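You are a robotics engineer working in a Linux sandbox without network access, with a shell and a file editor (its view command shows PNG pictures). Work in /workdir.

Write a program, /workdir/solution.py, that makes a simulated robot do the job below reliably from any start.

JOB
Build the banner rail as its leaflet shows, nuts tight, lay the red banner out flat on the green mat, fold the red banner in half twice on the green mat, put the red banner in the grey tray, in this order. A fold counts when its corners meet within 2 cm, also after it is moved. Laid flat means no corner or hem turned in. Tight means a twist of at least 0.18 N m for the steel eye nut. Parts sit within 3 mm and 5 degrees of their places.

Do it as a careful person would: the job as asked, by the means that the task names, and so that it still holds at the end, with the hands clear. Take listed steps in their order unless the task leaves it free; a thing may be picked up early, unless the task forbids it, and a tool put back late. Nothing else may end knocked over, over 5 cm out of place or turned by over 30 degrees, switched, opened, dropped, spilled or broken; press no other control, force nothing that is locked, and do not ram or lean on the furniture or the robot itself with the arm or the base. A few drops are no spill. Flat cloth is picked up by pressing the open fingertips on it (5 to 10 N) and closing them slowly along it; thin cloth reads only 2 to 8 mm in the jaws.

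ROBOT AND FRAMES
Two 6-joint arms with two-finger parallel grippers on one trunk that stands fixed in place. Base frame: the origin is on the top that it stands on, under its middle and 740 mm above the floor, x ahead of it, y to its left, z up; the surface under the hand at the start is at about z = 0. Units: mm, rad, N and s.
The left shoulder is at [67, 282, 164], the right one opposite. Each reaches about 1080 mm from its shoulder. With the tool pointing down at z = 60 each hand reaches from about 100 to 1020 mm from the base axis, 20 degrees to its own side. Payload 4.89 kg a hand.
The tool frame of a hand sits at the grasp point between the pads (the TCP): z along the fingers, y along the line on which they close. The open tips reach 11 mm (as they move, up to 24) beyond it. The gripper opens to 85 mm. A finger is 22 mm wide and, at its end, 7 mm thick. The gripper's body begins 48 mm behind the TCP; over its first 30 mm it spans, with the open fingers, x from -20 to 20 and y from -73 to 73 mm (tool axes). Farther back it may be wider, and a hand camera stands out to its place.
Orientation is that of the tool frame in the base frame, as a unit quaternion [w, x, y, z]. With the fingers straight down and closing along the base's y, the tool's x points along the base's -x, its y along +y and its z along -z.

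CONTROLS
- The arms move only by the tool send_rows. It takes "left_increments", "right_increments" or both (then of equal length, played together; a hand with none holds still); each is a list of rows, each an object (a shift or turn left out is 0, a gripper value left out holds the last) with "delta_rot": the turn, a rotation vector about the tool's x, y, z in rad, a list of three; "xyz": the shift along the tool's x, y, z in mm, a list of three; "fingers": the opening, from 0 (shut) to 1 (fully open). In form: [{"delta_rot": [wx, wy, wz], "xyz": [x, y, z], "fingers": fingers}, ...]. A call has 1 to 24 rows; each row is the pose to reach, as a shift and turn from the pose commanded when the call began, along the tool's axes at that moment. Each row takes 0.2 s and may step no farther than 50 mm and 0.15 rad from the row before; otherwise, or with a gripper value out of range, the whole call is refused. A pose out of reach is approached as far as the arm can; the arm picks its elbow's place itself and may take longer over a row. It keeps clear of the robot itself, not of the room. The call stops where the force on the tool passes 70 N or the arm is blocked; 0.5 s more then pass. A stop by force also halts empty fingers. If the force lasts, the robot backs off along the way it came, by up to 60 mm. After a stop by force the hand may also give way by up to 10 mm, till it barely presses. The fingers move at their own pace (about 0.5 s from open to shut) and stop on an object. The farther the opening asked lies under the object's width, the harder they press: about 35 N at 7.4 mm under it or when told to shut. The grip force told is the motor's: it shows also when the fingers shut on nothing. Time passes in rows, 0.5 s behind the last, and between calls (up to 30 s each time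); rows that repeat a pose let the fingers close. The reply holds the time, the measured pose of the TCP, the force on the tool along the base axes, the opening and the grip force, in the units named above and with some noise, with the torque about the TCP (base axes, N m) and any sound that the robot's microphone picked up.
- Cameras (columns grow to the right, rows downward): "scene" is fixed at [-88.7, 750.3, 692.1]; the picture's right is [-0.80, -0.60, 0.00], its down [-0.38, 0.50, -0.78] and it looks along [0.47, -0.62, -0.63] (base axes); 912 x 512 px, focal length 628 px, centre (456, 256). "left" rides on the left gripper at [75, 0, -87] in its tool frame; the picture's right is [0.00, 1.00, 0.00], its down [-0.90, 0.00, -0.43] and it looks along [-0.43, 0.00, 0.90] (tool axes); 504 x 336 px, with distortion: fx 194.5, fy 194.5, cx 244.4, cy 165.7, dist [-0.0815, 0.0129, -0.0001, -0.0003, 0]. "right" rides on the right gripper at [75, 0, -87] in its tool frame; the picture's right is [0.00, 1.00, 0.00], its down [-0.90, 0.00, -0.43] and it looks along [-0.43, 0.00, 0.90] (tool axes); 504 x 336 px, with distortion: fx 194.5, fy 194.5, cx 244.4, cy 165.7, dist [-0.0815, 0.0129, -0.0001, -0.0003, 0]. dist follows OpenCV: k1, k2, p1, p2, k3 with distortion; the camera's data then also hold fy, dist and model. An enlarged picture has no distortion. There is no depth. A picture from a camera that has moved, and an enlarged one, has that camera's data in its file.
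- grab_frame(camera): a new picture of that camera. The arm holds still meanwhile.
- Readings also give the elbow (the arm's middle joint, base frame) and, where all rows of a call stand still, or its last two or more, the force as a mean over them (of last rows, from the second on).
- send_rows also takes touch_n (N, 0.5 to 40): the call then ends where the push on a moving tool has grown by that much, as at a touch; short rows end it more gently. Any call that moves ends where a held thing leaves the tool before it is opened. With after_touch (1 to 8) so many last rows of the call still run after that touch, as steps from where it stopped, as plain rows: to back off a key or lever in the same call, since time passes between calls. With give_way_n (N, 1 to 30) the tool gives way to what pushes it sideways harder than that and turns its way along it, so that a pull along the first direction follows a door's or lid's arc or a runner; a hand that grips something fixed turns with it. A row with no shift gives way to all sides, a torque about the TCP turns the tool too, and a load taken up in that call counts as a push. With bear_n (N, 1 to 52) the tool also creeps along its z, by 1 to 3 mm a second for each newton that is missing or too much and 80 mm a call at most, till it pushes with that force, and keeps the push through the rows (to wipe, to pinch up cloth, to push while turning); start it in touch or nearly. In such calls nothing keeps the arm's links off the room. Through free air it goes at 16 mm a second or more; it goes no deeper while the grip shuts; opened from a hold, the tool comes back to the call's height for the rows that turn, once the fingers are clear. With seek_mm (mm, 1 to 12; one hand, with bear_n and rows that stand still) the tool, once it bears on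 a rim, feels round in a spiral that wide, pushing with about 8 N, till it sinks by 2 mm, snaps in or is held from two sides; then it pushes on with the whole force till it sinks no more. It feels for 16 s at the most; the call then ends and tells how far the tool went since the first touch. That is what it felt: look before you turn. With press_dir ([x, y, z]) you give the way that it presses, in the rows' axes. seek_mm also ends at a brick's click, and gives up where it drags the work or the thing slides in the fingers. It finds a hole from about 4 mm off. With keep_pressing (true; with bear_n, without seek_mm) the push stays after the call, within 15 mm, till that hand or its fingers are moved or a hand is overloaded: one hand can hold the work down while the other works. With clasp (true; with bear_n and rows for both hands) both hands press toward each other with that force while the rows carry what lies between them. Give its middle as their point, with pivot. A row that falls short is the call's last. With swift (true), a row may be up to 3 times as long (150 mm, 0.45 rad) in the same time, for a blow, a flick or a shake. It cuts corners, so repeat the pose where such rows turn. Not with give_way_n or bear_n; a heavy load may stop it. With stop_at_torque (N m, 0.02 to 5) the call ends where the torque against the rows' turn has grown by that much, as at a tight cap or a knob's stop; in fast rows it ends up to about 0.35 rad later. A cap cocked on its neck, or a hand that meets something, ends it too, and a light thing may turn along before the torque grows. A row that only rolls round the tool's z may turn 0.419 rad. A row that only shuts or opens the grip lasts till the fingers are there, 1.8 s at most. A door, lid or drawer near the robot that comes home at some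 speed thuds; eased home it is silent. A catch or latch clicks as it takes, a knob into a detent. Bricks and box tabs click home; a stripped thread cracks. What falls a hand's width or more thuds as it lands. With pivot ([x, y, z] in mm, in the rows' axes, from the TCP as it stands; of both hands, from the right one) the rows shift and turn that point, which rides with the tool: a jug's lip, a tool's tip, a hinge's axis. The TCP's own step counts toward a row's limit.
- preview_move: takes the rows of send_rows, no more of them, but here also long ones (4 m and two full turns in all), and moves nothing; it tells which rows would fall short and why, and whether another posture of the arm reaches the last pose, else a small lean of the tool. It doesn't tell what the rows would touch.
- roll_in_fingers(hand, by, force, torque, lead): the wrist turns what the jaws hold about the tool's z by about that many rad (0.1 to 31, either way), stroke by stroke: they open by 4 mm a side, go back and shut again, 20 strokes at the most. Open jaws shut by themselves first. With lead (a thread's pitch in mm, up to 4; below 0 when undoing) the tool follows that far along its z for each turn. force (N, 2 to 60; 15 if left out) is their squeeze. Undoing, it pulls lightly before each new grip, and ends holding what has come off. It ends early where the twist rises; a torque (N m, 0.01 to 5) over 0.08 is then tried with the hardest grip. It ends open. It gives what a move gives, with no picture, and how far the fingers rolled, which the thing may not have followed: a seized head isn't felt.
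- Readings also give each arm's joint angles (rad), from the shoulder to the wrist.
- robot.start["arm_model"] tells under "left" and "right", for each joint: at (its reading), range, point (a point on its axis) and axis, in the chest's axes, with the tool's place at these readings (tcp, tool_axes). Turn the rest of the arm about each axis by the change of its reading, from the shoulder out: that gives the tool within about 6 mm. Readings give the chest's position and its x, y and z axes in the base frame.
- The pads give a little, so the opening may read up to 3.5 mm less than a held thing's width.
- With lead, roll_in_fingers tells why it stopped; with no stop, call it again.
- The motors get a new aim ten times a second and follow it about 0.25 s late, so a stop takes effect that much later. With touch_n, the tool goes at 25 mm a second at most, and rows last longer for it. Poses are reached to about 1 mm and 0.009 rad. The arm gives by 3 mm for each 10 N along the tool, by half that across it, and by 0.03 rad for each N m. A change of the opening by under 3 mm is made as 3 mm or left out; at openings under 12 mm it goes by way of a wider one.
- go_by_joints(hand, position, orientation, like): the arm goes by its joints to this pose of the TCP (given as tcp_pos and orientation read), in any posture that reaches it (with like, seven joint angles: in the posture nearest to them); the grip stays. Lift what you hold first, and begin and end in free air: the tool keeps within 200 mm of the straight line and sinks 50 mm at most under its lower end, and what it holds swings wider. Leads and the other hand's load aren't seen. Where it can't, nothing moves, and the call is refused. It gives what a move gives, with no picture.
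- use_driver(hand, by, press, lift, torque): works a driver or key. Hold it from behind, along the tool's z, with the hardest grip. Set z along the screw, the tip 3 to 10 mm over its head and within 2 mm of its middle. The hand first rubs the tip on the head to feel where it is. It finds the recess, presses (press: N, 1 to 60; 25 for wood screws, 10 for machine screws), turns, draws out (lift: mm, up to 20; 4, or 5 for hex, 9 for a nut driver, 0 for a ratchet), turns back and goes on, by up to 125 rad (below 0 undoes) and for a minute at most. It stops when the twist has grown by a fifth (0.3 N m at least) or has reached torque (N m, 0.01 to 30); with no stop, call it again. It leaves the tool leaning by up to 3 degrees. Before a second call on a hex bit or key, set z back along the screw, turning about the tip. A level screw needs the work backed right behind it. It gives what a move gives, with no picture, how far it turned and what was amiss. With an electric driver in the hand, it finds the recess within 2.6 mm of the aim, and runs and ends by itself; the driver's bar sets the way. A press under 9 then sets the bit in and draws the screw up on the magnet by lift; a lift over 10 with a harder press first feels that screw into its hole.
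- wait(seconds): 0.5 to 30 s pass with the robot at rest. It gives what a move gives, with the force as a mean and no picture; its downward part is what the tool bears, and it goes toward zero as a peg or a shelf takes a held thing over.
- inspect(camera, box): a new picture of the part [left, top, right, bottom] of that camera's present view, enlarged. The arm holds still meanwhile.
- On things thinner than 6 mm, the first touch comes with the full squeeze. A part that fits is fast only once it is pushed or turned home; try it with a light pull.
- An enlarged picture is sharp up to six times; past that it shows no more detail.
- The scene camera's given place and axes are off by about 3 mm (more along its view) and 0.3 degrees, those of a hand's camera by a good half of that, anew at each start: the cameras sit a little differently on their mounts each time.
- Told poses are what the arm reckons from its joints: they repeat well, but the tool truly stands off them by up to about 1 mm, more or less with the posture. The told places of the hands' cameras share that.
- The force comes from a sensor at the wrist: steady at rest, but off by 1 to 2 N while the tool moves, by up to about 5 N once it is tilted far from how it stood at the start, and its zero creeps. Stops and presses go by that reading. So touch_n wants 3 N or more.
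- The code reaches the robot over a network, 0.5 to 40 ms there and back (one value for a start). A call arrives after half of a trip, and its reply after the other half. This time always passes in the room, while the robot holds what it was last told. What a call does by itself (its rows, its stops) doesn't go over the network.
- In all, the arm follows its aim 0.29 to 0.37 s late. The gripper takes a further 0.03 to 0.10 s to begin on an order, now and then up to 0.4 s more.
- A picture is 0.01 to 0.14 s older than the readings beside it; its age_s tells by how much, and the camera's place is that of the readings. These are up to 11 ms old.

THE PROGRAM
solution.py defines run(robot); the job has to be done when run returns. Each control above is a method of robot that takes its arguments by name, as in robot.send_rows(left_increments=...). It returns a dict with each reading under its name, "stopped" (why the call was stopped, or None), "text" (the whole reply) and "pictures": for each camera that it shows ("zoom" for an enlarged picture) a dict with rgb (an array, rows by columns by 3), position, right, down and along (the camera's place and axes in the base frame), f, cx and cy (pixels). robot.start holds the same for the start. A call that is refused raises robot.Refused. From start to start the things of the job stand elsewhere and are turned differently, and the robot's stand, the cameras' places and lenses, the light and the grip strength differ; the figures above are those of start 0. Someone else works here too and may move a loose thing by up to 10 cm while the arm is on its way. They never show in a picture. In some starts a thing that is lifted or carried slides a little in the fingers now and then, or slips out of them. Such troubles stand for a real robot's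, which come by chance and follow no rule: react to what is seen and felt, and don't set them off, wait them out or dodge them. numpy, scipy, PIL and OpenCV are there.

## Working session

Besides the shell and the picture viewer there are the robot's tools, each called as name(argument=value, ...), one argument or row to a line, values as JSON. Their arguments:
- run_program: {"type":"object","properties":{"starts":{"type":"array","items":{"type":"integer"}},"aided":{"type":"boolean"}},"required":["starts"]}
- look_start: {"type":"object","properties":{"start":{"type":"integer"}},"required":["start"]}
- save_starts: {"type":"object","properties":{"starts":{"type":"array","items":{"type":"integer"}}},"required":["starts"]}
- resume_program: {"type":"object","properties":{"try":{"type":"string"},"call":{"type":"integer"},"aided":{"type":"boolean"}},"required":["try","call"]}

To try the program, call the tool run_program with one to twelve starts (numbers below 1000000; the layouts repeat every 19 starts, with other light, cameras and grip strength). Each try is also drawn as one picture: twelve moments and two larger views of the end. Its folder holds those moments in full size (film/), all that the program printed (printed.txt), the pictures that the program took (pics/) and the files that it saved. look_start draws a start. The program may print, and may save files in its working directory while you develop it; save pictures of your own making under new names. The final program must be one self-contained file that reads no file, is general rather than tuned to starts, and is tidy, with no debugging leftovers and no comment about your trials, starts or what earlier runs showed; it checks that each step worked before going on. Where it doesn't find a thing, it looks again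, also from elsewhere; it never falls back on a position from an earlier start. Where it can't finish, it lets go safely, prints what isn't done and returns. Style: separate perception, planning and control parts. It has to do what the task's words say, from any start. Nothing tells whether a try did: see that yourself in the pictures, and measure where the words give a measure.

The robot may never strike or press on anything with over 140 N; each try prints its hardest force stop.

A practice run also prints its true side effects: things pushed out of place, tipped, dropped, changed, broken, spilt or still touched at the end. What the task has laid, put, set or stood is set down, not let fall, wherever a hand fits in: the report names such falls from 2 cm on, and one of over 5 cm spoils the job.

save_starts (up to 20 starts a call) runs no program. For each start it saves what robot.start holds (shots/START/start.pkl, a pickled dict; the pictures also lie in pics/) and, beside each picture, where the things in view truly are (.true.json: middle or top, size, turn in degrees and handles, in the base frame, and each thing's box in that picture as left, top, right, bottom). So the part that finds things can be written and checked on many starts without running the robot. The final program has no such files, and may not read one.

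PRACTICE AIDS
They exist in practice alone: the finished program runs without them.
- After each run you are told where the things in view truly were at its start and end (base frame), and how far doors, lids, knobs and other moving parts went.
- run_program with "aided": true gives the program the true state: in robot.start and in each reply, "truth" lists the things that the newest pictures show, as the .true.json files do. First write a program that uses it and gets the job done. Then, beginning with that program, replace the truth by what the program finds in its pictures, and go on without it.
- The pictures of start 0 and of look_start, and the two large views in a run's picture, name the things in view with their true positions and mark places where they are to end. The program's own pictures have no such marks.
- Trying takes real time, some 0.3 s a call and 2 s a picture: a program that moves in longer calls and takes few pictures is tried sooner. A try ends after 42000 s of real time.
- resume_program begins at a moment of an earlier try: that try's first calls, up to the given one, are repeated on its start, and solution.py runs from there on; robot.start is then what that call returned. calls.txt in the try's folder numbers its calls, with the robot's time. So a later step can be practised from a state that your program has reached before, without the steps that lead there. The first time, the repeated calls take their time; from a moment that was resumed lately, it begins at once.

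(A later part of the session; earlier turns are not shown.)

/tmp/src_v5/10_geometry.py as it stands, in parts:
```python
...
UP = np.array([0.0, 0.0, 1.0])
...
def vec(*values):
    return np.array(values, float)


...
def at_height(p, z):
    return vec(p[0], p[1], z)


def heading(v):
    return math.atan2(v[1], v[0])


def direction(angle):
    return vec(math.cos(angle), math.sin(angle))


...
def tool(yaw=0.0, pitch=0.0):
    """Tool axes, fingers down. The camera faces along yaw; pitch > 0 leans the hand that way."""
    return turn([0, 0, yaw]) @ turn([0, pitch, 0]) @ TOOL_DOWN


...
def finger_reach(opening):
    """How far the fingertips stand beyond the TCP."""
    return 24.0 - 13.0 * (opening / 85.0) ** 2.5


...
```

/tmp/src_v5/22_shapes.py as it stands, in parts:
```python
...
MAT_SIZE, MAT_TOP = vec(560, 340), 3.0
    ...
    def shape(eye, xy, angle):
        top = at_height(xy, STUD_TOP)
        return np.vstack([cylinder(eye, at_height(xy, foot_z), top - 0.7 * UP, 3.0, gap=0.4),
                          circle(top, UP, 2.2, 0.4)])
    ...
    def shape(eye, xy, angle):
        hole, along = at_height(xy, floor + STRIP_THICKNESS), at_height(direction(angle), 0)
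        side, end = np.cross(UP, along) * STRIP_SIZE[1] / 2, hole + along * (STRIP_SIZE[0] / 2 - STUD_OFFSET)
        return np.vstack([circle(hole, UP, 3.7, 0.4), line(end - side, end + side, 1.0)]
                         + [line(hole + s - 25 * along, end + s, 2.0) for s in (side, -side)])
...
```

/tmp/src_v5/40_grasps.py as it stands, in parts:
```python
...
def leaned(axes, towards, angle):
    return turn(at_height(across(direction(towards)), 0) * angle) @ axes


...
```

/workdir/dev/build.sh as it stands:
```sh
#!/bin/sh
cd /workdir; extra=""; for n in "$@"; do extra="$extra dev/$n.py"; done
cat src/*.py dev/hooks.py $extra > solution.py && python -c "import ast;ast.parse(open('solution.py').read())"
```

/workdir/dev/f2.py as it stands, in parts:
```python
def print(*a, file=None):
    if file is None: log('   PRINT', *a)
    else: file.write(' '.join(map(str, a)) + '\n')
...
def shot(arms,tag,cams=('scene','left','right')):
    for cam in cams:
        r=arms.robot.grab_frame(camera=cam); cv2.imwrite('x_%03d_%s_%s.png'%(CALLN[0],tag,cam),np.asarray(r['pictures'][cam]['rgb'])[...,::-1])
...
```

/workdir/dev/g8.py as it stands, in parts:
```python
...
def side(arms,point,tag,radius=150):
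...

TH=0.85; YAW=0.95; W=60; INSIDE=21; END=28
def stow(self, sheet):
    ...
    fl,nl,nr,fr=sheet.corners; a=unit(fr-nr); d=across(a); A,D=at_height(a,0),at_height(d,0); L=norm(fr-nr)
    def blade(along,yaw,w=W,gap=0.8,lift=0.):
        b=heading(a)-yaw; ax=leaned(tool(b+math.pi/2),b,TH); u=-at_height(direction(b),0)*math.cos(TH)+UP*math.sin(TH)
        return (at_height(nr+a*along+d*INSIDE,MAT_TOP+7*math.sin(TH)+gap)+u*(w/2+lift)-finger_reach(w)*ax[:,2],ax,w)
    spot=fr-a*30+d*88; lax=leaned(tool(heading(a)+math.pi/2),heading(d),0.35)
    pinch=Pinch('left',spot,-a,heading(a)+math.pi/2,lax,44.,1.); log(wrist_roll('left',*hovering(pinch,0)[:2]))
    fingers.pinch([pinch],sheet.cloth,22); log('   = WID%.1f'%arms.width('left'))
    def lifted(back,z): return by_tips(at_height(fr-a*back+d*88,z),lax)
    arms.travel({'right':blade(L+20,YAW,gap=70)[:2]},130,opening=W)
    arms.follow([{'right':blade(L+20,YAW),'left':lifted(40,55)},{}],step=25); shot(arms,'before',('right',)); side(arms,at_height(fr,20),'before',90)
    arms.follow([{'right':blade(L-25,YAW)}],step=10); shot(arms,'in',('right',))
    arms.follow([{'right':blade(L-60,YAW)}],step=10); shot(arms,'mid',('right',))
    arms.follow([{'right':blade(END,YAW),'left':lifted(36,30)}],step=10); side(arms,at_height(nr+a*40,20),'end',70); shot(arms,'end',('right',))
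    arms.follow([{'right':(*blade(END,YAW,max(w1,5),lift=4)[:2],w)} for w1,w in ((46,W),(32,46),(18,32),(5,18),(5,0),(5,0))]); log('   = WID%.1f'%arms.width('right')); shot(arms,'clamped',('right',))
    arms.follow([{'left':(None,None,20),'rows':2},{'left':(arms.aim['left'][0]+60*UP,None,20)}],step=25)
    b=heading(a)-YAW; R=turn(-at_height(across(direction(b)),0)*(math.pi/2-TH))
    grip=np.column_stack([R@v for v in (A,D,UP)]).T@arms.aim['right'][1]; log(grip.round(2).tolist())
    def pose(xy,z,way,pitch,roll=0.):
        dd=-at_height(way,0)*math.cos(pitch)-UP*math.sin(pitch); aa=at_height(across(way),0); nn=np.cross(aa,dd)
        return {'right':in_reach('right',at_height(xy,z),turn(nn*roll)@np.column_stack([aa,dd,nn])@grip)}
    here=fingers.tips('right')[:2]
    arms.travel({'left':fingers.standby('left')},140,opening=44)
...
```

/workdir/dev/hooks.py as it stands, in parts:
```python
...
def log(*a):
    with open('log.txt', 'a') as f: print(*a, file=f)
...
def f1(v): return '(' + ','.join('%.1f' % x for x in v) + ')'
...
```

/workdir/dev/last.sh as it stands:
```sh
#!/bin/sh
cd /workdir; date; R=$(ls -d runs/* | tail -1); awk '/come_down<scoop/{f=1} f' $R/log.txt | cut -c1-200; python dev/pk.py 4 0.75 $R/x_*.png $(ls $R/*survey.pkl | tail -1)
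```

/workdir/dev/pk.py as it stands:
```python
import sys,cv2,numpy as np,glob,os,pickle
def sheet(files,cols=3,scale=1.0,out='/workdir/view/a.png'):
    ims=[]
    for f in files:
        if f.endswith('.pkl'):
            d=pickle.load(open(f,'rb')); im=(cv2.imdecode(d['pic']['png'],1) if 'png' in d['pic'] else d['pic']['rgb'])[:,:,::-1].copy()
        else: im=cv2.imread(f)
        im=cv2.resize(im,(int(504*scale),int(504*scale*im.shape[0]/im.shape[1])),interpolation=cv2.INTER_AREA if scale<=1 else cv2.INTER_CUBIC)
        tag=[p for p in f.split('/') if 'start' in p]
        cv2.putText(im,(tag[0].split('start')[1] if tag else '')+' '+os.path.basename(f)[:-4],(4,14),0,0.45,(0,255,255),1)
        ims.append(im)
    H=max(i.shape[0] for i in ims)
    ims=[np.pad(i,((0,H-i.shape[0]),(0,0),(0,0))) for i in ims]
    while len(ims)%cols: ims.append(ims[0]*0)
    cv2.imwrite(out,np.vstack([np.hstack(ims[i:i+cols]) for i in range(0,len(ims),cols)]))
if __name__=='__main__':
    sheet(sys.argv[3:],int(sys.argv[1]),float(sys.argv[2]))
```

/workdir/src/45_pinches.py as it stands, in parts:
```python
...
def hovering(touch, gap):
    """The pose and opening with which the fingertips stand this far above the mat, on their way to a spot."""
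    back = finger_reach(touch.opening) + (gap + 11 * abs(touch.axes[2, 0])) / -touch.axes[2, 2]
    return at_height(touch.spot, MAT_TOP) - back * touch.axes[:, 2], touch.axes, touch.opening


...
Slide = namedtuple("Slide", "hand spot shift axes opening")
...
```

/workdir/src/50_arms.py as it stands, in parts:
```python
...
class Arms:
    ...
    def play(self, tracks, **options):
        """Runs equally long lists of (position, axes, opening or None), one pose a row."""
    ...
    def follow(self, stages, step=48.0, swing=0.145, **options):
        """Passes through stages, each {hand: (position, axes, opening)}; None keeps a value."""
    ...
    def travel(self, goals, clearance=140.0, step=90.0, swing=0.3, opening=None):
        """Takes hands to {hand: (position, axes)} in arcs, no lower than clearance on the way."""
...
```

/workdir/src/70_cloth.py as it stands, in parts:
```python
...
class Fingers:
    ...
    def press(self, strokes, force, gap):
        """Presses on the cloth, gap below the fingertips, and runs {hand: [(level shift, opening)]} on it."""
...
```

View /workdir/view/a.png

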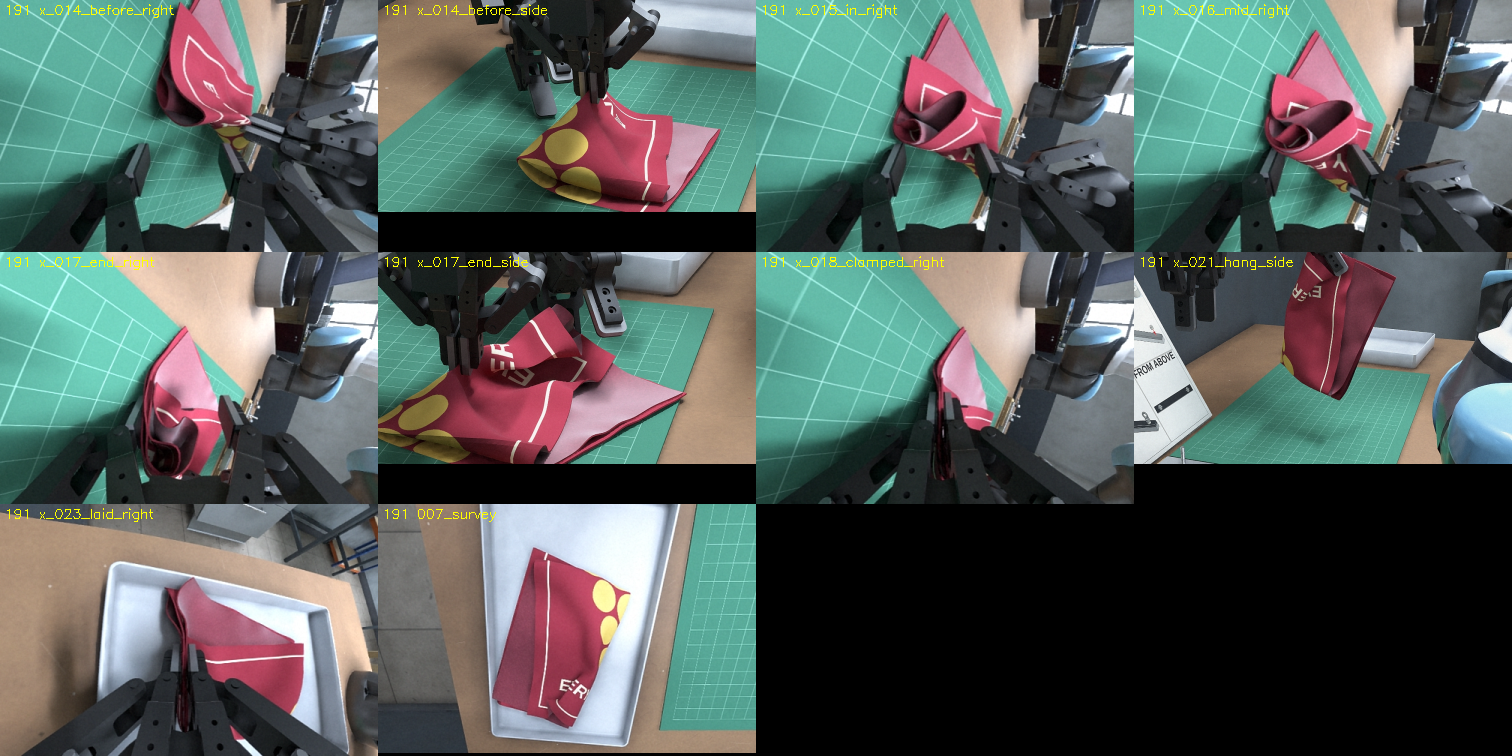

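```bash
cd /workdir; cp dev/g8_050.py dev/g8.py; cat > dev/f2a.py <<'E'
import sys,glob,re
for R in sorted(glob.glob('/workdir/runs/%s_start*'%sys.argv[1])):
    L=open(R+'/log.txt').read().splitlines()
    ks=[i for i,l in enumerate(L) if '= FOLD2' in l]
    for k in ks[:1]:
        print('==',R[-3:],L[k-1].strip(),[l for l in L if l.startswith('mat')][0][4:25]); who=''
        for l in L[k+1:]:
            m=re.match(r'\d+ [\d.]+ (\S+)',l)
            if m: who=m.group(1).split('<')[0]; w=re.findall(r'w([\d.]+)',l)
            if l.startswith('   C v') or 'C survey' in l: print('  %-12s'%who,w[-1],' '.join(re.findall(r'\(\S+\)',l)))
            if 'C survey' in l: break
E
python dev/f2a.py 039; python dev/f2a.py 038
```

```text
== 191 = flap (534.3,-179.7,4.5) half 141.2 (199.8,9.1) P8 [box (376.0,-98.0) 90
  second_fold  85.3 (529,-182,4) (252,-178,4) (250,-181,6) (523,-180,9)
  carry        2.3 (531,-177,7) (254,-177,4) (252,-180,6) (524,-175,12)
  clamp        2.3 (533,-175,6) (256,-178,4) (254,-181,6) (526,-171,12)
  carry        2.9 (393,-184,140) (256,-178,4) (254,-181,6) (373,-171,135)
  carry        2.9 (262,-184,23) (256,-178,4) (254,-181,6) (256,-172,10)
  draw_off     37.7 (257,-181,9) (249,-173,4) (246,-174,6) (247,-169,7)
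  back_off     38.5 (257,-181,9) (249,-173,4) (246,-174,6) (247,-169,7)
  look_over    44.7 (257,-181,9) (249,-173,4) (246,-174,6) (247,-169,7)
== 202 = flap (526.8,-180.9,4.5) half 138.9 (200.9,9.4) P5 [box (371.0,-148.0) 9
  second_fold  85.3 (527,-180,4) (251,-176,4) (250,-180,6) (527,-181,8)
  carry        2.9 (529,-174,9) (254,-176,4) (253,-179,6) (527,-174,13)
  clamp        2.5 (531,-172,12) (267,-180,4) (268,-184,6) (526,-174,15)
  carry        2.5 (395,-179,142) (267,-180,4) (267,-183,6) (381,-175,146)
  carry        2.5 (257,-179,26) (267,-180,4) (267,-184,6) (247,-171,21)
  draw_off     38.5 (246,-176,7) (261,-179,4) (260,-181,6) (238,-169,4)
  back_off     38.2 (246,-176,7) (261,-179,4) (260,-181,6) (238,-169,4)
  look_over    44.3 (246,-176,7) (261,-179,4) (260,-181,6) (238,-169,4)
== 205 = flap (526.8,-180.3,4.5) half 137.3 (200.4,9.6) P7 [box (371.0,-96.0) 90
  second_fold  85.2 (527,-179,4) (250,-179,4) (251,-180,11) (525,-181,5)
  carry        2.4 (530,-172,7) (252,-179,4) (253,-180,11) (527,-170,10)
  clamp        2.4 (536,-165,5) (265,-183,4) (267,-184,11) (531,-169,10)
  carry        2.4 (399,-181,138) (265,-183,4) (268,-184,11) (397,-174,142)
  carry        2.4 (261,-181,25) (264,-183,4) (267,-184,12) (253,-172,26)
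  draw_off     38.4 (253,-179,11) (257,-180,4) (259,-180,9) (241,-168,11)
  back_off     38.4 (253,-179,11) (257,-180,4) (259,-180,9) (241,-168,11)
  look_over    44.4 (253,-179,11) (257,-180,4) (259,-180,9) (241,-168,11)
== 207 = flap (527.7,-183.3,4.5) half 140.8 (203.5,10.0) P15 [box (370.0,-100.0) 9
  second_fold  85.0 (526,-176,4) (250,-179,4) (248,-180,8) (521,-176,18)
  carry        2.5 (529,-170,10) (253,-179,4) (251,-180,9) (519,-175,23)
  clamp        2.5 (531,-167,11) (264,-183,4) (262,-184,9) (515,-175,20)
  carry        2.5 (399,-174,144) (264,-183,4) (262,-183,9) (370,-169,142)
  carry        2.5 (253,-177,22) (263,-183,4) (261,-183,8) (246,-165,9)
  draw_off     38.5 (246,-174,12) (256,-180,4) (254,-180,8) (236,-168,4)
  back_off     38.5 (246,-174,12) (256,-180,4) (254,-181,8) (236,-168,4)
  look_over    44.3 (246,-174,12) (256,-180,4) (254,-181,8) (236,-168,4)
== 210 = flap (530.2,-184.0,4.5) half 140.0 (204.0,11.8) P6 [box (373.0,-101.0) 9
  second_fold  85.2 (529,-180,4) (255,-178,4) (250,-180,6) (527,-180,6)
  carry        2.4 (532,-174,8) (258,-178,4) (253,-180,6) (528,-173,12)
  clamp        2.4 (532,-173,8) (258,-178,4) (253,-180,6) (527,-173,13)
  carry        2.4 (395,-181,141) (260,-178,4) (256,-180,6) (388,-175,142)
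  carry        2.4 (256,-177,21) (257,-178,4) (252,-180,6) (252,-168,16)
  draw_off     38.4 (255,-177,11) (251,-174,4) (246,-175,6) (245,-166,7)
  back_off     38.4 (255,-177,11) (251,-174,4) (246,-175,6) (245,-166,7)
  look_over    44.4 (255,-177,11) (251,-174,4) (246,-175,6) (245,-166,7)
== 221 = flap (526.9,-181.7,4.5) half 141.5 (201.9,8.0) P13 [box (368.0,-150.0) 9
  second_fold  85.1 (529,-180,4) (253,-177,4) (251,-179,6) (525,-179,16)
  carry        2.4 (532,-174,10) (255,-177,4) (254,-179,6) (527,-174,14)
  clamp        2.4 (533,-172,11) (267,-181,4) (266,-182,6) (526,-172,14)
  carry        2.4 (400,-179,147) (267,-180,4) (267,-182,6) (357,-159,137)
  carry        2.4 (251,-182,28) (267,-180,4) (266,-182,6) (241,-168,13)
  draw_off     38.4 (244,-180,6) (263,-179,4) (262,-179,6) (235,-170,4)
  back_off     38.4 (244,-180,6) (263,-179,4) (262,-179,6) (235,-170,4)
  look_over    44.5 (244,-180,6) (263,-179,4) (262,-179,6) (235,-170,4)
== 224 = flap (526.2,-183.6,4.5) half 140.6 (203.5,8.5) P23 [box (369.0,-102.0) 9
  second_fold  85.2 (526,-180,4) (250,-178,4) (252,-177,14) (517,-172,24)
  carry        2.4 (528,-173,9) (253,-177,4) (255,-176,14) (519,-176,20)
  clamp        2.8 (533,-168,8) (266,-182,4) (269,-180,14) (514,-176,18)
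  carry        2.8 (401,-178,144) (266,-181,4) (269,-180,14) (359,-156,130)
  carry        2.8 (256,-181,29) (266,-182,4) (267,-182,11) (246,-164,7)
  draw_off     38.4 (245,-179,13) (259,-179,4) (260,-178,10) (235,-169,4)
  back_off     38.4 (245,-179,13) (259,-179,4) (260,-178,10) (235,-169,4)
  look_over    44.4 (245,-179,13) (259,-179,4) (260,-178,10) (235,-169,4)
== 226 = flap (531.1,-183.7,4.5) half 139.4 (203.6,10.1) P5 [box (374.0,-101.0) 9
  second_fold  85.2 (529,-182,8) (253,-177,8) (251,-181,11) (527,-181,9)
  carry        2.5 (530,-177,14) (256,-177,8) (254,-181,11) (527,-175,15)
  clamp        2.8 (529,-176,15) (258,-178,8) (256,-182,10) (526,-174,15)
  carry        2.5 (398,-180,142) (260,-177,8) (259,-181,11) (389,-174,142)
  carry        2.5 (262,-180,24) (258,-177,8) (257,-181,10) (254,-169,16)
  draw_off     38.5 (256,-178,14) (252,-175,7) (250,-177,9) (247,-168,9)
  back_off     38.5 (256,-178,14) (252,-175,7) (250,-177,9) (247,-168,9)
  look_over    44.5 (256,-178,14) (252,-175,7) (250,-177,9) (247,-168,9)
== 169 = flap (526.2,-183.2,4.5) half 140.7 (202.3,11.2) P6 [box (368.1,-98.7) 89
  second_fold  85.1 (526,-180,4) (250,-174,4) (247,-179,6) (525,-181,5)
  carry        2.5 (533,-164,16) (258,-171,4) (256,-176,6) (530,-165,18)
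  clamp        2.8 (531,-166,17) (258,-171,4) (256,-176,6) (524,-171,18)
  carry        2.8 (392,-178,139) (259,-170,4) (257,-176,6) (378,-175,140)
  carry        2.8 (252,-174,20) (257,-170,4) (254,-175,6) (248,-169,18)
  draw_off     37.5 (254,-175,8) (256,-169,4) (253,-172,6) (244,-168,6)
  back_off     38.4 (254,-175,8) (256,-169,4) (253,-172,6) (244,-168,6)
  look_over    43.7 (254,-175,8) (256,-169,4) (253,-172,6) (244,-168,6)
== 183 = flap (530.0,-182.0,4.5) half 141.6 (202.0,9.9) P4 [box (371.0,-150.0) 9
  second_fold  85.2 (526,-181,4) (250,-176,4) (251,-178,5) (522,-181,6)
  carry        2.5 (530,-171,8) (253,-175,4) (255,-178,5) (525,-169,11)
  clamp        2.5 (530,-171,8) (253,-175,4) (255,-178,5) (525,-169,10)
  carry        2.5 (388,-181,138) (255,-175,4) (257,-177,5) (387,-176,138)
  carry        2.8 (257,-180,22) (255,-175,4) (255,-177,6) (254,-173,17)
  draw_off     38.4 (253,-178,9) (251,-173,4) (249,-172,5) (247,-170,7)
  back_off     38.4 (253,-178,9) (251,-173,4) (249,-172,6) (247,-170,7)
  look_over    44.3 (253,-178,9) (251,-173,4) (249,-172,6) (247,-170,7)
== 184 = flap (477.5,-181.3,4.5) half 143.3 (201.0,12.0) P14 [box (322.0,-148.0) 9
  second_fold  85.1 (479,-177,4) (205,-175,4) (193,-169,6) (471,-182,6)
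  carry        2.6 (486,-164,17) (214,-172,4) (202,-166,6) (477,-167,17)
  clamp        2.6 (485,-165,15) (214,-172,4) (202,-166,6) (474,-169,15)
  carry        2.6 (338,-178,142) (214,-172,4) (203,-166,7) (333,-174,139)
  carry        2.9 (204,-173,25) (214,-172,4) (202,-166,5) (199,-167,16)
  draw_off     37.8 (201,-173,9) (213,-171,4) (201,-165,6) (196,-166,7)
  back_off     38.4 (201,-173,9) (213,-171,4) (202,-165,6) (196,-166,7)
  look_over    44.8 (201,-173,9) (213,-171,4) (202,-165,6) (196,-166,7)
== 186 = flap (528.8,-181.0,4.5) half 141.0 (201.0,11.3) P9 [box (374.0,-98.0) 90
  second_fold  85.1 (528,-178,4) (255,-176,4) (247,-172,6) (522,-179,5)
  carry        2.3 (537,-161,15) (264,-172,4) (257,-168,6) (530,-161,14)
  clamp        2.3 (536,-162,14) (264,-172,4) (257,-168,6) (526,-160,15)
  carry        2.3 (397,-176,139) (264,-172,4) (257,-168,6) (393,-171,136)
  carry        2.7 (266,-172,36) (262,-172,4) (254,-168,8) (263,-166,26)
  draw_off     37.6 (254,-172,21) (261,-170,4) (254,-166,7) (252,-162,18)
  back_off     38.4 (254,-172,21) (261,-170,4) (254,-166,7) (252,-162,18)
  look_over    44.8 (254,-172,21) (261,-170,4) (254,-166,7) (252,-162,18)
```

```bash
cd /workdir; python - <<'E'
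s=open('dev/g8_050.py').read()
i=s.index("    def blade("); j=s.index("    arms.follow([{'right':(*blade(END,YAW,max")
s=s[:i]+'''    def blade(along,yaw,w=W,gap=0.8,lift=0.):
        b=heading(a)-yaw; ax=leaned(tool(b+math.pi/2),b,TH); u=-at_height(direction(b),0)*math.cos(TH)+UP*math.sin(TH)
        inside=np.interp(L-along,(55,95),(INSIDE,23))
        return (at_height(nr+a*along+d*inside,MAT_TOP+7*math.sin(TH)+gap)+u*(w/2+lift)-finger_reach(w)*ax[:,2],ax,w)
    pin=Slide('left',fr-a*52+d*100,vec(0,0),leaned(tool(heading(a)+math.pi/2),heading(d),0.35),62.)
    arms.travel({'right':blade(L+20,YAW,gap=70)[:2],'left':hovering(pin,60)[:2]},130,opening=W)
    arms.follow([{'right':blade(L+20,YAW),'left':hovering(pin,9)},{}],step=25)
    fingers.press({'left':[]},6.,9.)
    for k in (-20,20,40,60,80):
        arms.follow([{'right':blade(L-k,YAW)}],step=8); shot(arms,'at%d'%k,('right',))
    arms.follow([{'right':blade(END,YAW)}],step=8); side(arms,at_height(nr+a*40,20),'end',70); shot(arms,'end',('right',))
'''+s[j:]
s=s.replace('INSIDE=21','INSIDE=13').replace('lift=2','lift=4')
open('dev/g8.py','w').write(s)
E
dev/build.sh f2 g8
```

```text
(no output)
```

resume_program(
  try="039_start191",
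  call=72,
  aided=true,
)

```text
start 191: the program ran to its end; ended at 173 s after 36 calls; force stops 0; side effects: none; picture: runs/052_start191/film.png
truly, at the start (base frame, mm): black clamp strip middle [274.0, 326.0, 5.0], turned 2.0 degrees; white nylon spacer middle [481.0, 351.0, 5.0], turned 51.0 degrees; white nylon spacer middle [385.0, 391.0, 5.0], turned -67.0 degrees; steel eye nut middle [201.0, 441.0, 8.0], turned -91.0 degrees; steel eye nut middle [267.0, 393.0, 8.0], turned -107.0 degrees; red banner middle [366.0, -69.0, 24.0], its own corners [[283.0, -182.0, 4.0], [388.0, -138.0, 4.0], [530.0, -93.0, 4.0], [363.0, -4.0, 37.0]], 23% lying open; green mat top [372.0, -100.0, 3.0], turned -90.0 degrees; banner rail leaflet middle [648.0, 215.0, 133.0], turned -91.0 degrees; banner rail middle [372.0, 235.0, 29.0], turned 0.0 degrees
truly, at the end (base frame, mm): black clamp strip middle [274.0, 326.0, 5.0], turned 2.0 degrees; white nylon spacer middle [481.0, 351.0, 5.0], turned 51.0 degrees; white nylon spacer middle [385.0, 391.0, 5.0], turned -67.0 degrees; steel eye nut middle [201.0, 441.0, 8.0], turned -91.0 degrees; steel eye nut middle [267.0, 393.0, 8.0], turned -107.0 degrees; red banner middle [408.0, -540.0, 8.0], its own corners [[502.0, -617.0, 12.0], [492.0, -631.0, 5.0], [495.0, -629.0, 6.0], [489.0, -628.0, 8.0]], 27% lying open; green mat top [372.0, -100.0, 3.0], turned -90.0 degrees; grey tray top [387.0, -535.0, 4.0], turned -96.0 degrees; banner rail middle [372.0, 235.0, 29.0], turned 0.0 degrees; grey tray middle [387.0, -535.0, 18.0], turned -96.0 degrees; banner rail leaflet middle [648.0, 215.0, 133.0], turned -91.0 degrees
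```

```bash
cd /workdir; dev/last.sh
```

```text
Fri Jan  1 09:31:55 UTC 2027
come_down<scoop None
8 136.8 stow<go  l(337.6,-47.8,83.1) F(-0.7,0.8,-0.5) T0.05 j2.27 w44.5 r(412.5,-164.9,108.2) F(-1.8,2.2,0.3) T-0.01 j-0.90 w44.7 
   C v (257,-181,9) (249,-173,4) (246,-174,6) (247,-169,7) open 0.26 top 22.0
9 138.3 stow<go  l(338.5,-66.0,33.0) F(-0.4,1.4,-0.7) T0.06 j2.30 w62.4 r(412.3,-164.9,39.0) F(-1.0,2.0,-0.4) T0.04 j-0.90 w44.7 
   C v (257,-181,9) (249,-173,4) (246,-174,6) (247,-169,7) open 0.26 top 23.0
10 140.2 press<stow bear_n=6 l(338.5,-68.3,28.7) F(-0.2,2.2,3.0) T0.09 j2.30 w62.9 
   C v (257,-181,9) (249,-173,4) (246,-174,6) (247,-169,7) open 0.26 top 23.0
11 141.0 stow<go  r(412.2,-164.8,39.2) F(-1.2,1.9,0.0) T0.01 j-0.90 w44.7 
   C v (257,-181,9) (249,-173,4) (246,-174,6) (247,-169,7) open 0.26 top 23.0
12 142.7 stow<go  r(372.8,-165.7,40.1) F(-0.6,2.2,0.4) T0.08 j-0.90 w44.7 
   C v (257,-181,9) (249,-173,4) (246,-174,6) (248,-169,7) open 0.25 top 36.0
13 144.0 stow<go  r(352.9,-165.3,40.0) F(-1.3,2.2,-0.3) T-0.01 j-0.90 w44.7 
   C v (257,-181,9) (249,-173,4) (246,-174,6) (248,-169,7) open 0.25 top 46.0
14 145.2 stow<go  r(333.4,-164.7,40.0) F(0.1,3.3,-1.0) T0.07 j-0.90 w44.5 
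   C v (256,-178,9) (248,-171,4) (245,-172,6) (247,-167,7) open 0.24 top 52.0
15 146.5 stow<go  r(313.1,-159.7,39.8) F(-1.6,2.3,-0.5) T0.00 j-0.89 w44.7 
   C v (247,-170,10) (240,-162,4) (237,-162,6) (239,-157,7) open 0.24 top 51.0
16 148.2 stow<go  r(277.7,-156.4,39.7) F(-0.4,1.8,-0.1) T0.08 j-0.88 w44.7 
   C v (239,-166,15) (233,-156,4) (230,-155,5) (232,-151,7) open 0.25 top 38.0
17 150.8 stow<go  r(284.3,-165.8,29.8) F(-1.6,1.9,1.4) T-0.06 j-0.92 w4.4 
   C v (240,-166,15) (233,-155,4) (231,-159,6) (234,-154,8) open 0.24 top 42.0
   = WID4.4
18 152.2 rise<stow  l(336.6,-68.4,117.7) F(-0.2,1.1,-1.5) T0.02 j2.30 w62.4 
   C v (240,-166,15) (233,-155,4) (231,-159,6) (234,-154,8) open 0.25 top 43.0
[[-0.81, -0.0, -0.58], [-0.58, 0.0, 0.81], [-0.0, 1.0, -0.0]]
19 154.3 stow<go  l(401.6,339.8,279.3) F(0.4,0.1,-0.7) T0.01 j-0.16 w44.5 
   C v (240,-166,15) (233,-155,4) (231,-159,6) (234,-154,8) open 0.25 top 43.0
20 158.0 carry<stow  r(325.9,19.1,293.5) F(-1.0,1.3,-0.4) T0.09 j0.50 w4.4 
   C v (279,23,290) (267,7,272) (268,18,280) (271,19,275) open 0.07 top 297.0
21 163.0 stow<go  r(331.9,-552.6,295.3) F(-0.1,0.1,-0.3) T-0.06 j-1.96 w3.9 
   C v (320,-599,293) (334,-611,272) (323,-611,282) (321,-608,276) open 0.07 top 298.0
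22 167.9 carry<stow  r(486.9,-569.5,41.9) F(-1.2,0.6,7.1) T-0.03 j-1.80 w4.4 
   C v (478,-617,41) (489,-625,15) (478,-627,29) (476,-625,26) open 0.25 top 47.0
23 171.3 stow<go  r(514.0,-571.5,130.4) F(-0.4,0.1,0.0) T-0.02 j-1.79 w38.5 
   C v (502,-617,12) (492,-631,5) (495,-629,6) (489,-628,8) open 0.27 top 29.0
   C off (502,-617,12) (492,-631,5) (495,-629,6) (489,-628,8) open 0.27 top 29.0
24 173.3 look_over<survey  l(401.5,340.0,279.3) F(0.2,0.2,-0.6) T0.01 j-0.16 w44.5 r(440.4,-533.2,300.0) F(0.1,-0.1,0.7) T-0.01 j-0.63 w44.5 
25   pic 006_survey
   C tray (502,-617,12) (492,-631,5) (495,-629,6) (489,-628,8) open 0.27 top 29.0
   = END/S19
real 370.4975287914276
```

View /workdir/view/a.png

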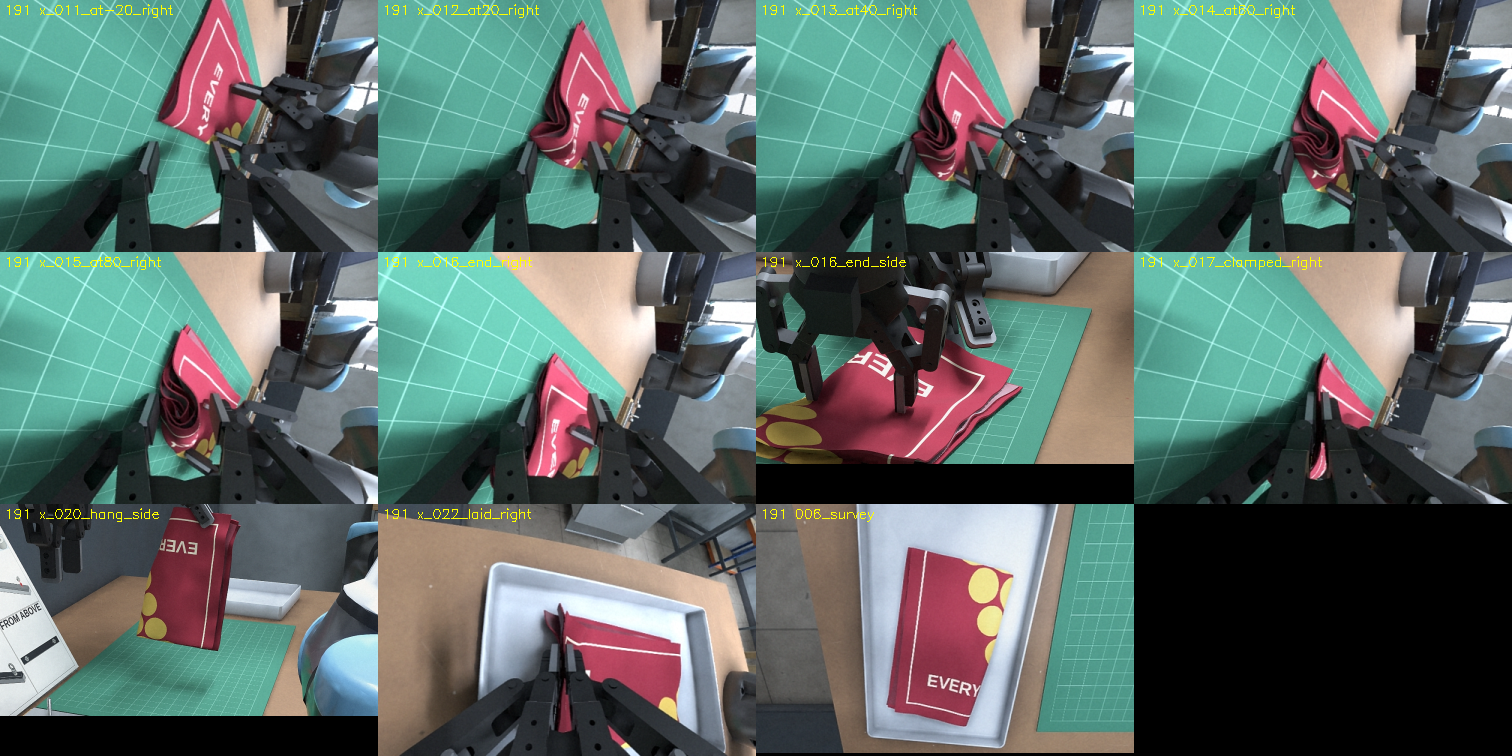

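```bash
cd /workdir; cp dev/g8.py dev/g8_052.py; python - <<'E'
s=open('dev/g8_052.py').read()
i=s.index("    def blade("); j=s.index("    arms.follow([{'right':(*blade(END,YAW,max")
s=s[:i]+'''    def blade(along,yaw,w=W,gap=0.8,lift=0.,inside=23):
        b=heading(a)-yaw; ax=leaned(tool(b+math.pi/2),b,TH); u=-at_height(direction(b),0)*math.cos(TH)+UP*math.sin(TH)
        return (at_height(nr+a*along+d*inside,MAT_TOP+7*math.sin(TH)+gap)+u*(w/2+lift)-finger_reach(w)*ax[:,2],ax,w)
    lax=leaned(tool(heading(a)+math.pi/2),heading(d),0.3)
    def arch(w,gap=0.):
        ax=leaned(lax,heading(a),4.5/(w+7)); return hovering(Slide('left',fr-a*(77-w/2)+d*92,vec(0,0),ax,w),gap+2.25)
    arms.travel({'right':blade(L-40,YAW,gap=70,inside=-24)[:2],'left':arch(85,60)[:2]},130,opening=85)
    arms.follow([{'right':blade(L-40,YAW,inside=-24),'left':arch(85,5)},{}],step=25)
    fingers.press({'left':[]},6.,6.); shot(arms,'pinned',('right',))
    p0=arms.aim['left'][0]-arch(85)[0]; log('sunk',f1(p0))
    ws=(85,78,70,61,52,42,42)
    arms.play({'left':[(arch(w1)[0]+p0,arch(w1)[1],w) for w,w1 in zip(ws,ws[1:])]+[(arch(42)[0]+p0,arch(42)[1],42)]*2}); shot(arms,'arch',('right',)); side(arms,at_height(fr-a*50+d*40,20),'arch',90)
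    arms.follow([{'right':blade(L-63,YAW,inside=12)}],step=8); shot(arms,'in',('right',))
    arms.follow([{'right':blade(L-78,YAW)},{'right':blade(END,YAW)}],step=8); side(arms,at_height(nr+a*40,20),'end',70); shot(arms,'end',('right',))
'''+s[j:]
open('dev/g8.py','w').write(s)
E
dev/build.sh f2 g8
```

```text
(no output)
```

resume_program(
  try="039_start191",
  call=72,
  aided=true,
)

```text
start 191: the program ran to its end; ended at 174 s after 32 calls; force stops 0; side effects: none; picture: runs/053_start191/film.png
truly, at the start (base frame, mm): black clamp strip middle [274.0, 326.0, 5.0], turned 2.0 degrees; white nylon spacer middle [481.0, 351.0, 5.0], turned 51.0 degrees; white nylon spacer middle [385.0, 391.0, 5.0], turned -67.0 degrees; steel eye nut middle [201.0, 441.0, 8.0], turned -91.0 degrees; steel eye nut middle [267.0, 393.0, 8.0], turned -107.0 degrees; red banner middle [366.0, -69.0, 24.0], its own corners [[283.0, -182.0, 4.0], [388.0, -138.0, 4.0], [530.0, -93.0, 4.0], [363.0, -4.0, 37.0]], 23% lying open; green mat top [372.0, -100.0, 3.0], turned -90.0 degrees; banner rail leaflet middle [648.0, 215.0, 133.0], turned -91.0 degrees; banner rail middle [372.0, 235.0, 29.0], turned 0.0 degrees
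truly, at the end (base frame, mm): black clamp strip middle [274.0, 326.0, 5.0], turned 2.0 degrees; white nylon spacer middle [481.0, 351.0, 5.0], turned 51.0 degrees; white nylon spacer middle [385.0, 391.0, 5.0], turned -67.0 degrees; steel eye nut middle [201.0, 441.0, 8.0], turned -91.0 degrees; steel eye nut middle [267.0, 393.0, 8.0], turned -107.0 degrees; red banner middle [409.0, -555.0, 8.0], its own corners [[512.0, -616.0, 10.0], [502.0, -637.0, 5.0], [506.0, -635.0, 6.0], [501.0, -631.0, 8.0]], 26% lying open; green mat top [372.0, -100.0, 3.0], turned -90.0 degrees; grey tray top [387.0, -535.0, 4.0], turned -96.0 degrees; banner rail middle [372.0, 235.0, 29.0], turned 0.0 degrees; grey tray middle [387.0, -535.0, 18.0], turned -96.0 degrees; banner rail leaflet middle [648.0, 215.0, 133.0], turned -91.0 degrees
```

```bash
cd /workdir; dev/last.sh
```

```text
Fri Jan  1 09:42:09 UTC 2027
come_down<scoop None
8 138.6 stow<go  l(360.2,-61.4,78.8) F(-0.2,0.9,-0.9) T0.06 j2.26 w85.3 r(352.9,-202.6,108.2) F(-1.1,2.5,-0.7) T0.08 j-0.99 w84.8 
   C v (257,-181,9) (249,-173,4) (246,-174,6) (247,-169,7) open 0.26 top 22.0
9 140.9 stow<go  l(357.2,-78.5,23.6) F(0.0,1.3,-0.6) T0.03 j2.29 w85.3 r(353.1,-202.0,39.3) F(-0.7,1.5,-0.2) T0.05 j-0.99 w44.7 
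   C v (257,-181,9) (249,-173,4) (246,-174,6) (247,-169,7) open 0.26 top 22.0
10 142.6 press<stow bear_n=6 l(356.5,-81.2,18.3) F(0.4,2.7,2.5) T0.18 j2.30 w85.5 
   C v (257,-181,9) (249,-173,4) (246,-174,6) (247,-169,7) open 0.26 top 22.0
sunk (-0.2,-0.5,-2.1)
11 145.3 stow<go  l(337.7,-78.6,29.3) F(4.6,0.8,6.0) T0.00 j2.31 w42.1 
   C v (247,-178,9) (237,-174,4) (234,-175,6) (236,-170,7) open 0.26 top 30.0
12 147.2 stow<go  r(330.3,-166.6,39.1) F(-1.4,1.7,0.6) T-0.01 j-0.91 w44.7 
   C v (247,-177,9) (237,-174,4) (234,-174,6) (235,-169,7) open 0.25 top 30.0
13 149.5 stow<go  r(278.0,-155.8,39.3) F(-1.0,2.2,-0.6) T0.06 j-0.89 w44.7 
   C v (237,-171,16) (227,-167,4) (223,-168,5) (226,-164,7) open 0.25 top 38.0
14 152.1 stow<go  r(284.4,-165.3,30.3) F(-1.2,3.3,3.3) T0.11 j-0.93 w4.4 
   C v (238,-171,19) (228,-169,4) (225,-172,7) (230,-167,9) open 0.25 top 44.0
   = WID4.4
15 153.7 rise<stow  l(336.2,-78.8,84.4) F(-0.5,0.8,-1.3) T0.06 j2.32 w40.8 STOP the held thing left the tool; the commanded p
   C v (238,-171,19) (228,-169,4) (226,-172,7) (230,-167,9) open 0.25 top 45.0
[[-0.81, -0.0, -0.58], [-0.58, 0.0, 0.81], [-0.0, 1.0, -0.0]]
16 155.7 stow<go  l(400.9,339.7,279.2) F(0.1,0.1,-0.6) T0.00 j-0.16 w43.9 
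   C v (238,-171,19) (228,-169,4) (226,-172,7) (230,-167,9) open 0.25 top 45.0
17 159.4 carry<stow  r(326.6,18.0,296.2) F(-1.5,0.7,-0.1) T0.05 j0.49 w4.4 
   C v (279,21,299) (260,12,287) (262,11,294) (267,16,291) open 0.07 top 304.0
18 163.5 stow<go  r(332.6,-554.0,293.3) F(0.4,0.0,0.0) T-0.13 j-1.96 w4.4 
   C v (325,-602,296) (338,-618,281) (331,-620,288) (328,-613,287) open 0.08 top 301.0
19 168.4 carry<stow  r(487.1,-569.0,40.5) F(-1.5,0.3,7.1) T-0.07 j-1.81 w4.4 
   C v (479,-617,45) (494,-631,24) (486,-633,33) (483,-628,35) open 0.24 top 49.0
20 172.2 stow<go  r(514.5,-571.4,129.7) F(0.3,-0.6,-0.8) T-0.09 j-1.80 w38.5 
   C v (512,-616,10) (502,-637,5) (506,-635,6) (501,-631,8) open 0.26 top 27.0
   C off (512,-616,10) (502,-637,5) (506,-635,6) (501,-631,8) open 0.26 top 27.0
21 174.2 look_over<survey  l(401.0,340.0,279.3) F(0.1,-0.2,-0.8) T-0.01 j-0.16 w43.9 r(440.4,-533.9,298.9) F(-0.2,0.6,0.4) T-0.02 j-0.64 w44.5 
22   pic 006_survey
   C tray (512,-616,10) (502,-637,5) (506,-635,6) (501,-631,8) open 0.26 top 27.0
   = END/S24
real 524.2904644012451
```

View /workdir/view/a.png

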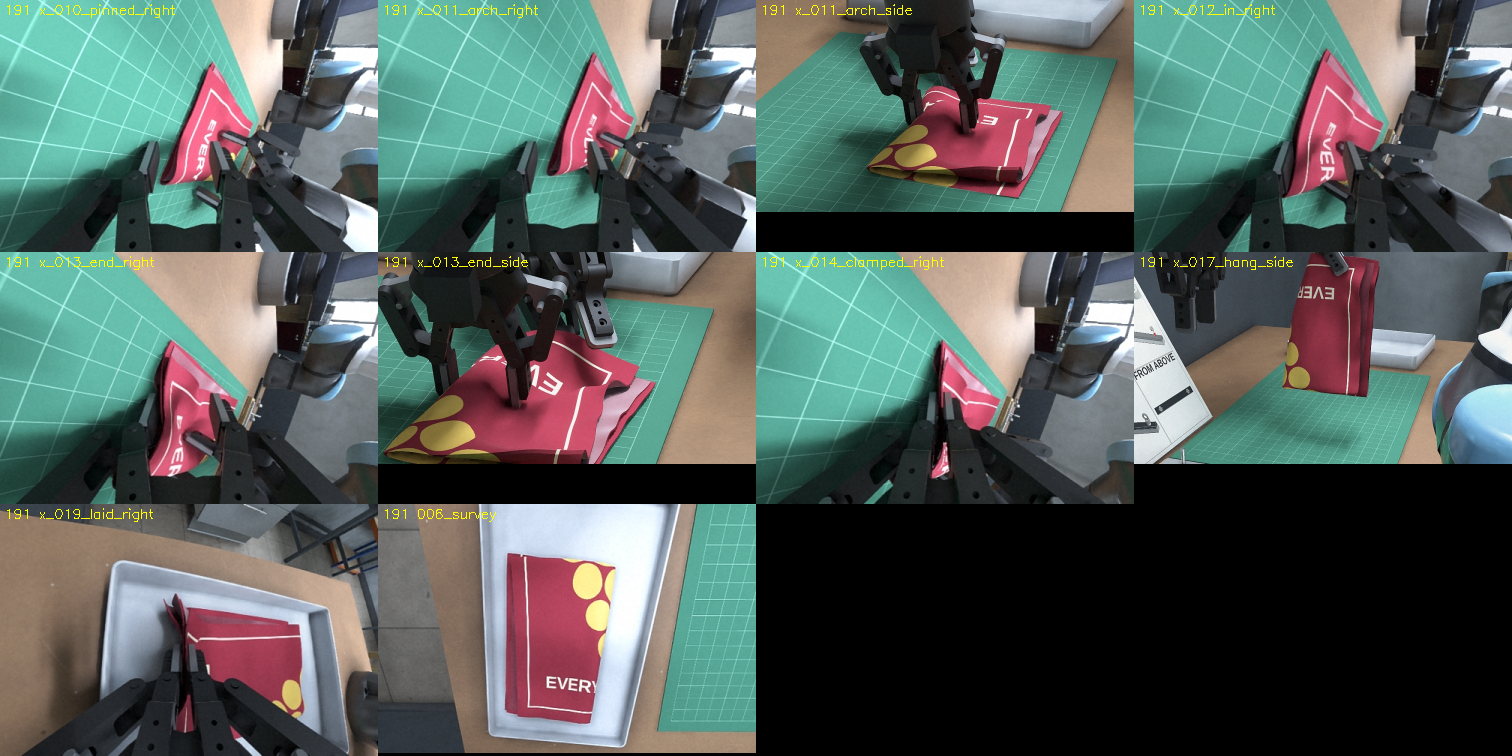

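```bash
cd /workdir; cp dev/g8.py dev/g8_053.py; python - <<'E'
import cv2,numpy as np
R='runs/053_start191/'
ims=[cv2.resize(cv2.imread(R+f)[60:300,170:370],None,fx=2.5,fy=2.5,interpolation=cv2.INTER_CUBIC) for f in ('x_010_pinned_right.png','x_011_arch_right.png','x_012_in_right.png')]
top=np.hstack(ims)
b=[cv2.imread(R+f) for f in ('x_011_arch_side.png','x_013_end_side.png')]
b=np.hstack([cv2.resize(i,(750,int(750*i.shape[0]/i.shape[1]))) [:420] for i in b])
cv2.imwrite('view/a.png',np.vstack([top,b]))
E
```

```text
(no output)
```

View /workdir/view/a.png

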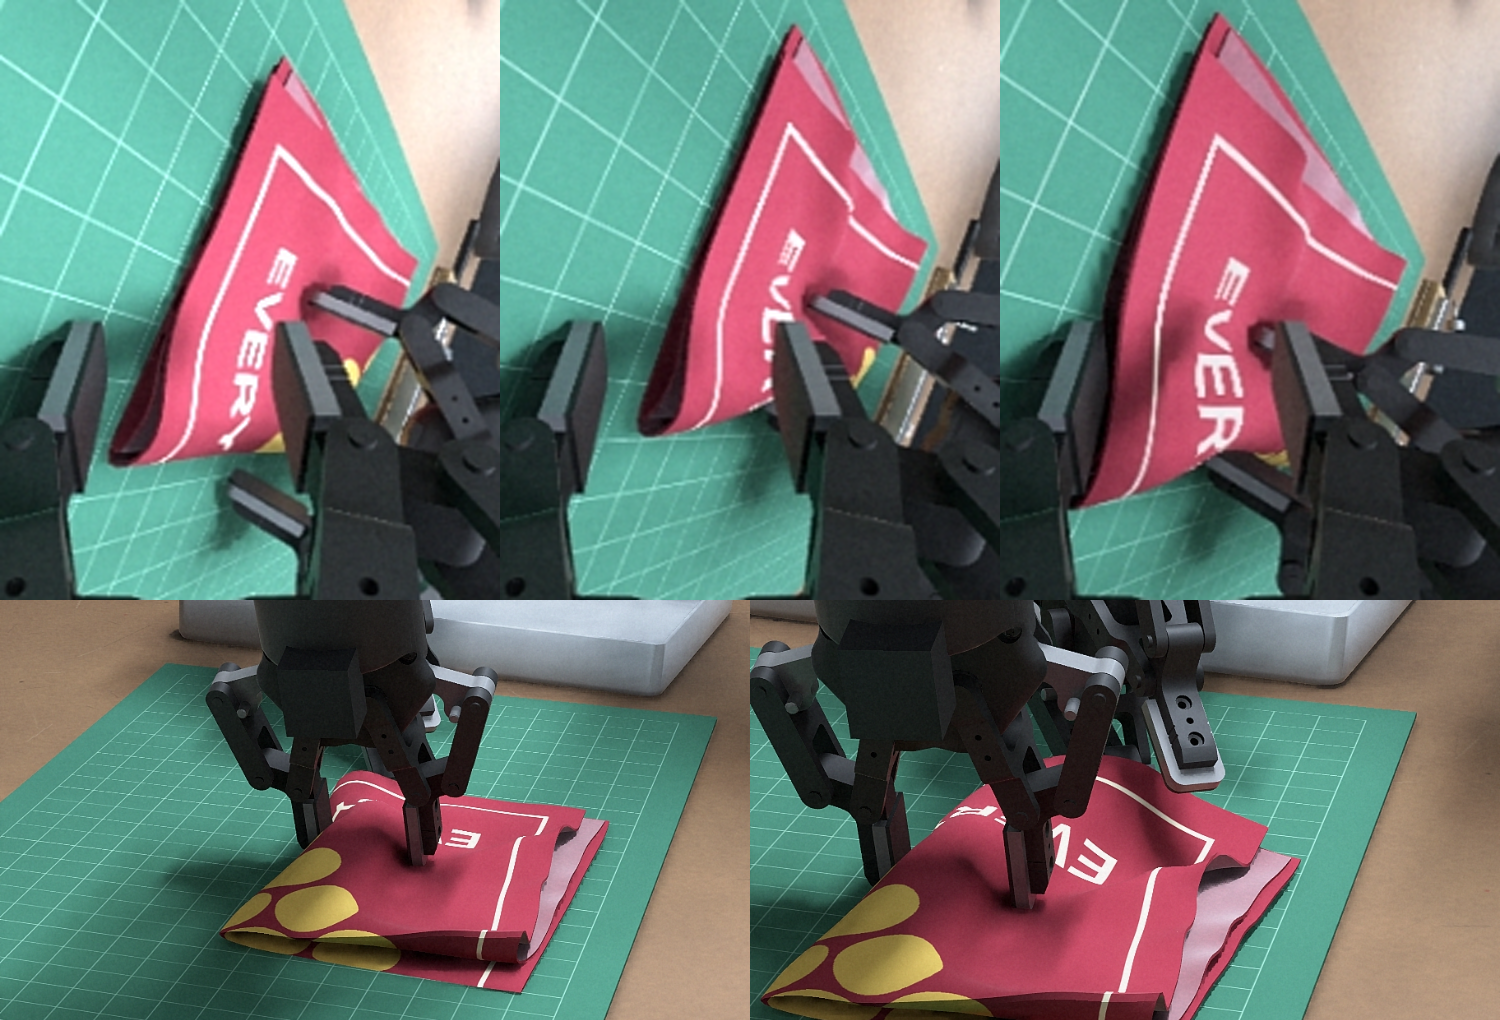

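```bash
cd /workdir; sed -i 's|4.5/(w+7)); return hovering(Slide(.left.,fr-a\*(77-w/2)+d\*92,vec(0,0),ax,w),gap+2.25)|1.2/(w+7)); return hovering(Slide("left",fr-a*(77-w/2)+d*92,vec(0,0),ax,w),gap+3.4)|; s/END=28/END=24/; s/fingers.press({.left.:\[\]},6.,6.)/fingers.press({"left":[]},7.,9.)/; s/    fingers.rise(\[.left.\],90)/    arms.follow([{"left":(arms.aim["left"][0]+8*UP,None,56)},{"left":(arms.aim["left"][0]+90*UP,)}],step=30)/' dev/g8.py; diff dev/g8.py dev/g8_053.py; dev/build.sh f2 g8
```

```text
22c22
< TH=0.85; YAW=0.95; W=44; INSIDE=13; END=24
---
> TH=0.85; YAW=0.95; W=44; INSIDE=13; END=28
32c32
<         ax=leaned(lax,heading(a),1.2/(w+7)); return hovering(Slide("left",fr-a*(77-w/2)+d*92,vec(0,0),ax,w),gap+3.4)
---
>         ax=leaned(lax,heading(a),4.5/(w+7)); return hovering(Slide('left',fr-a*(77-w/2)+d*92,vec(0,0),ax,w),gap+2.25)
35c35
<     fingers.press({"left":[]},7.,9.); shot(arms,'pinned',('right',))
---
>     fingers.press({'left':[]},6.,6.); shot(arms,'pinned',('right',))
42c42
<     arms.follow([{"left":(arms.aim["left"][0]+8*UP,None,56)},{"left":(arms.aim["left"][0]+90*UP,)}],step=30)
---
>     fingers.rise(['left'],90)
```

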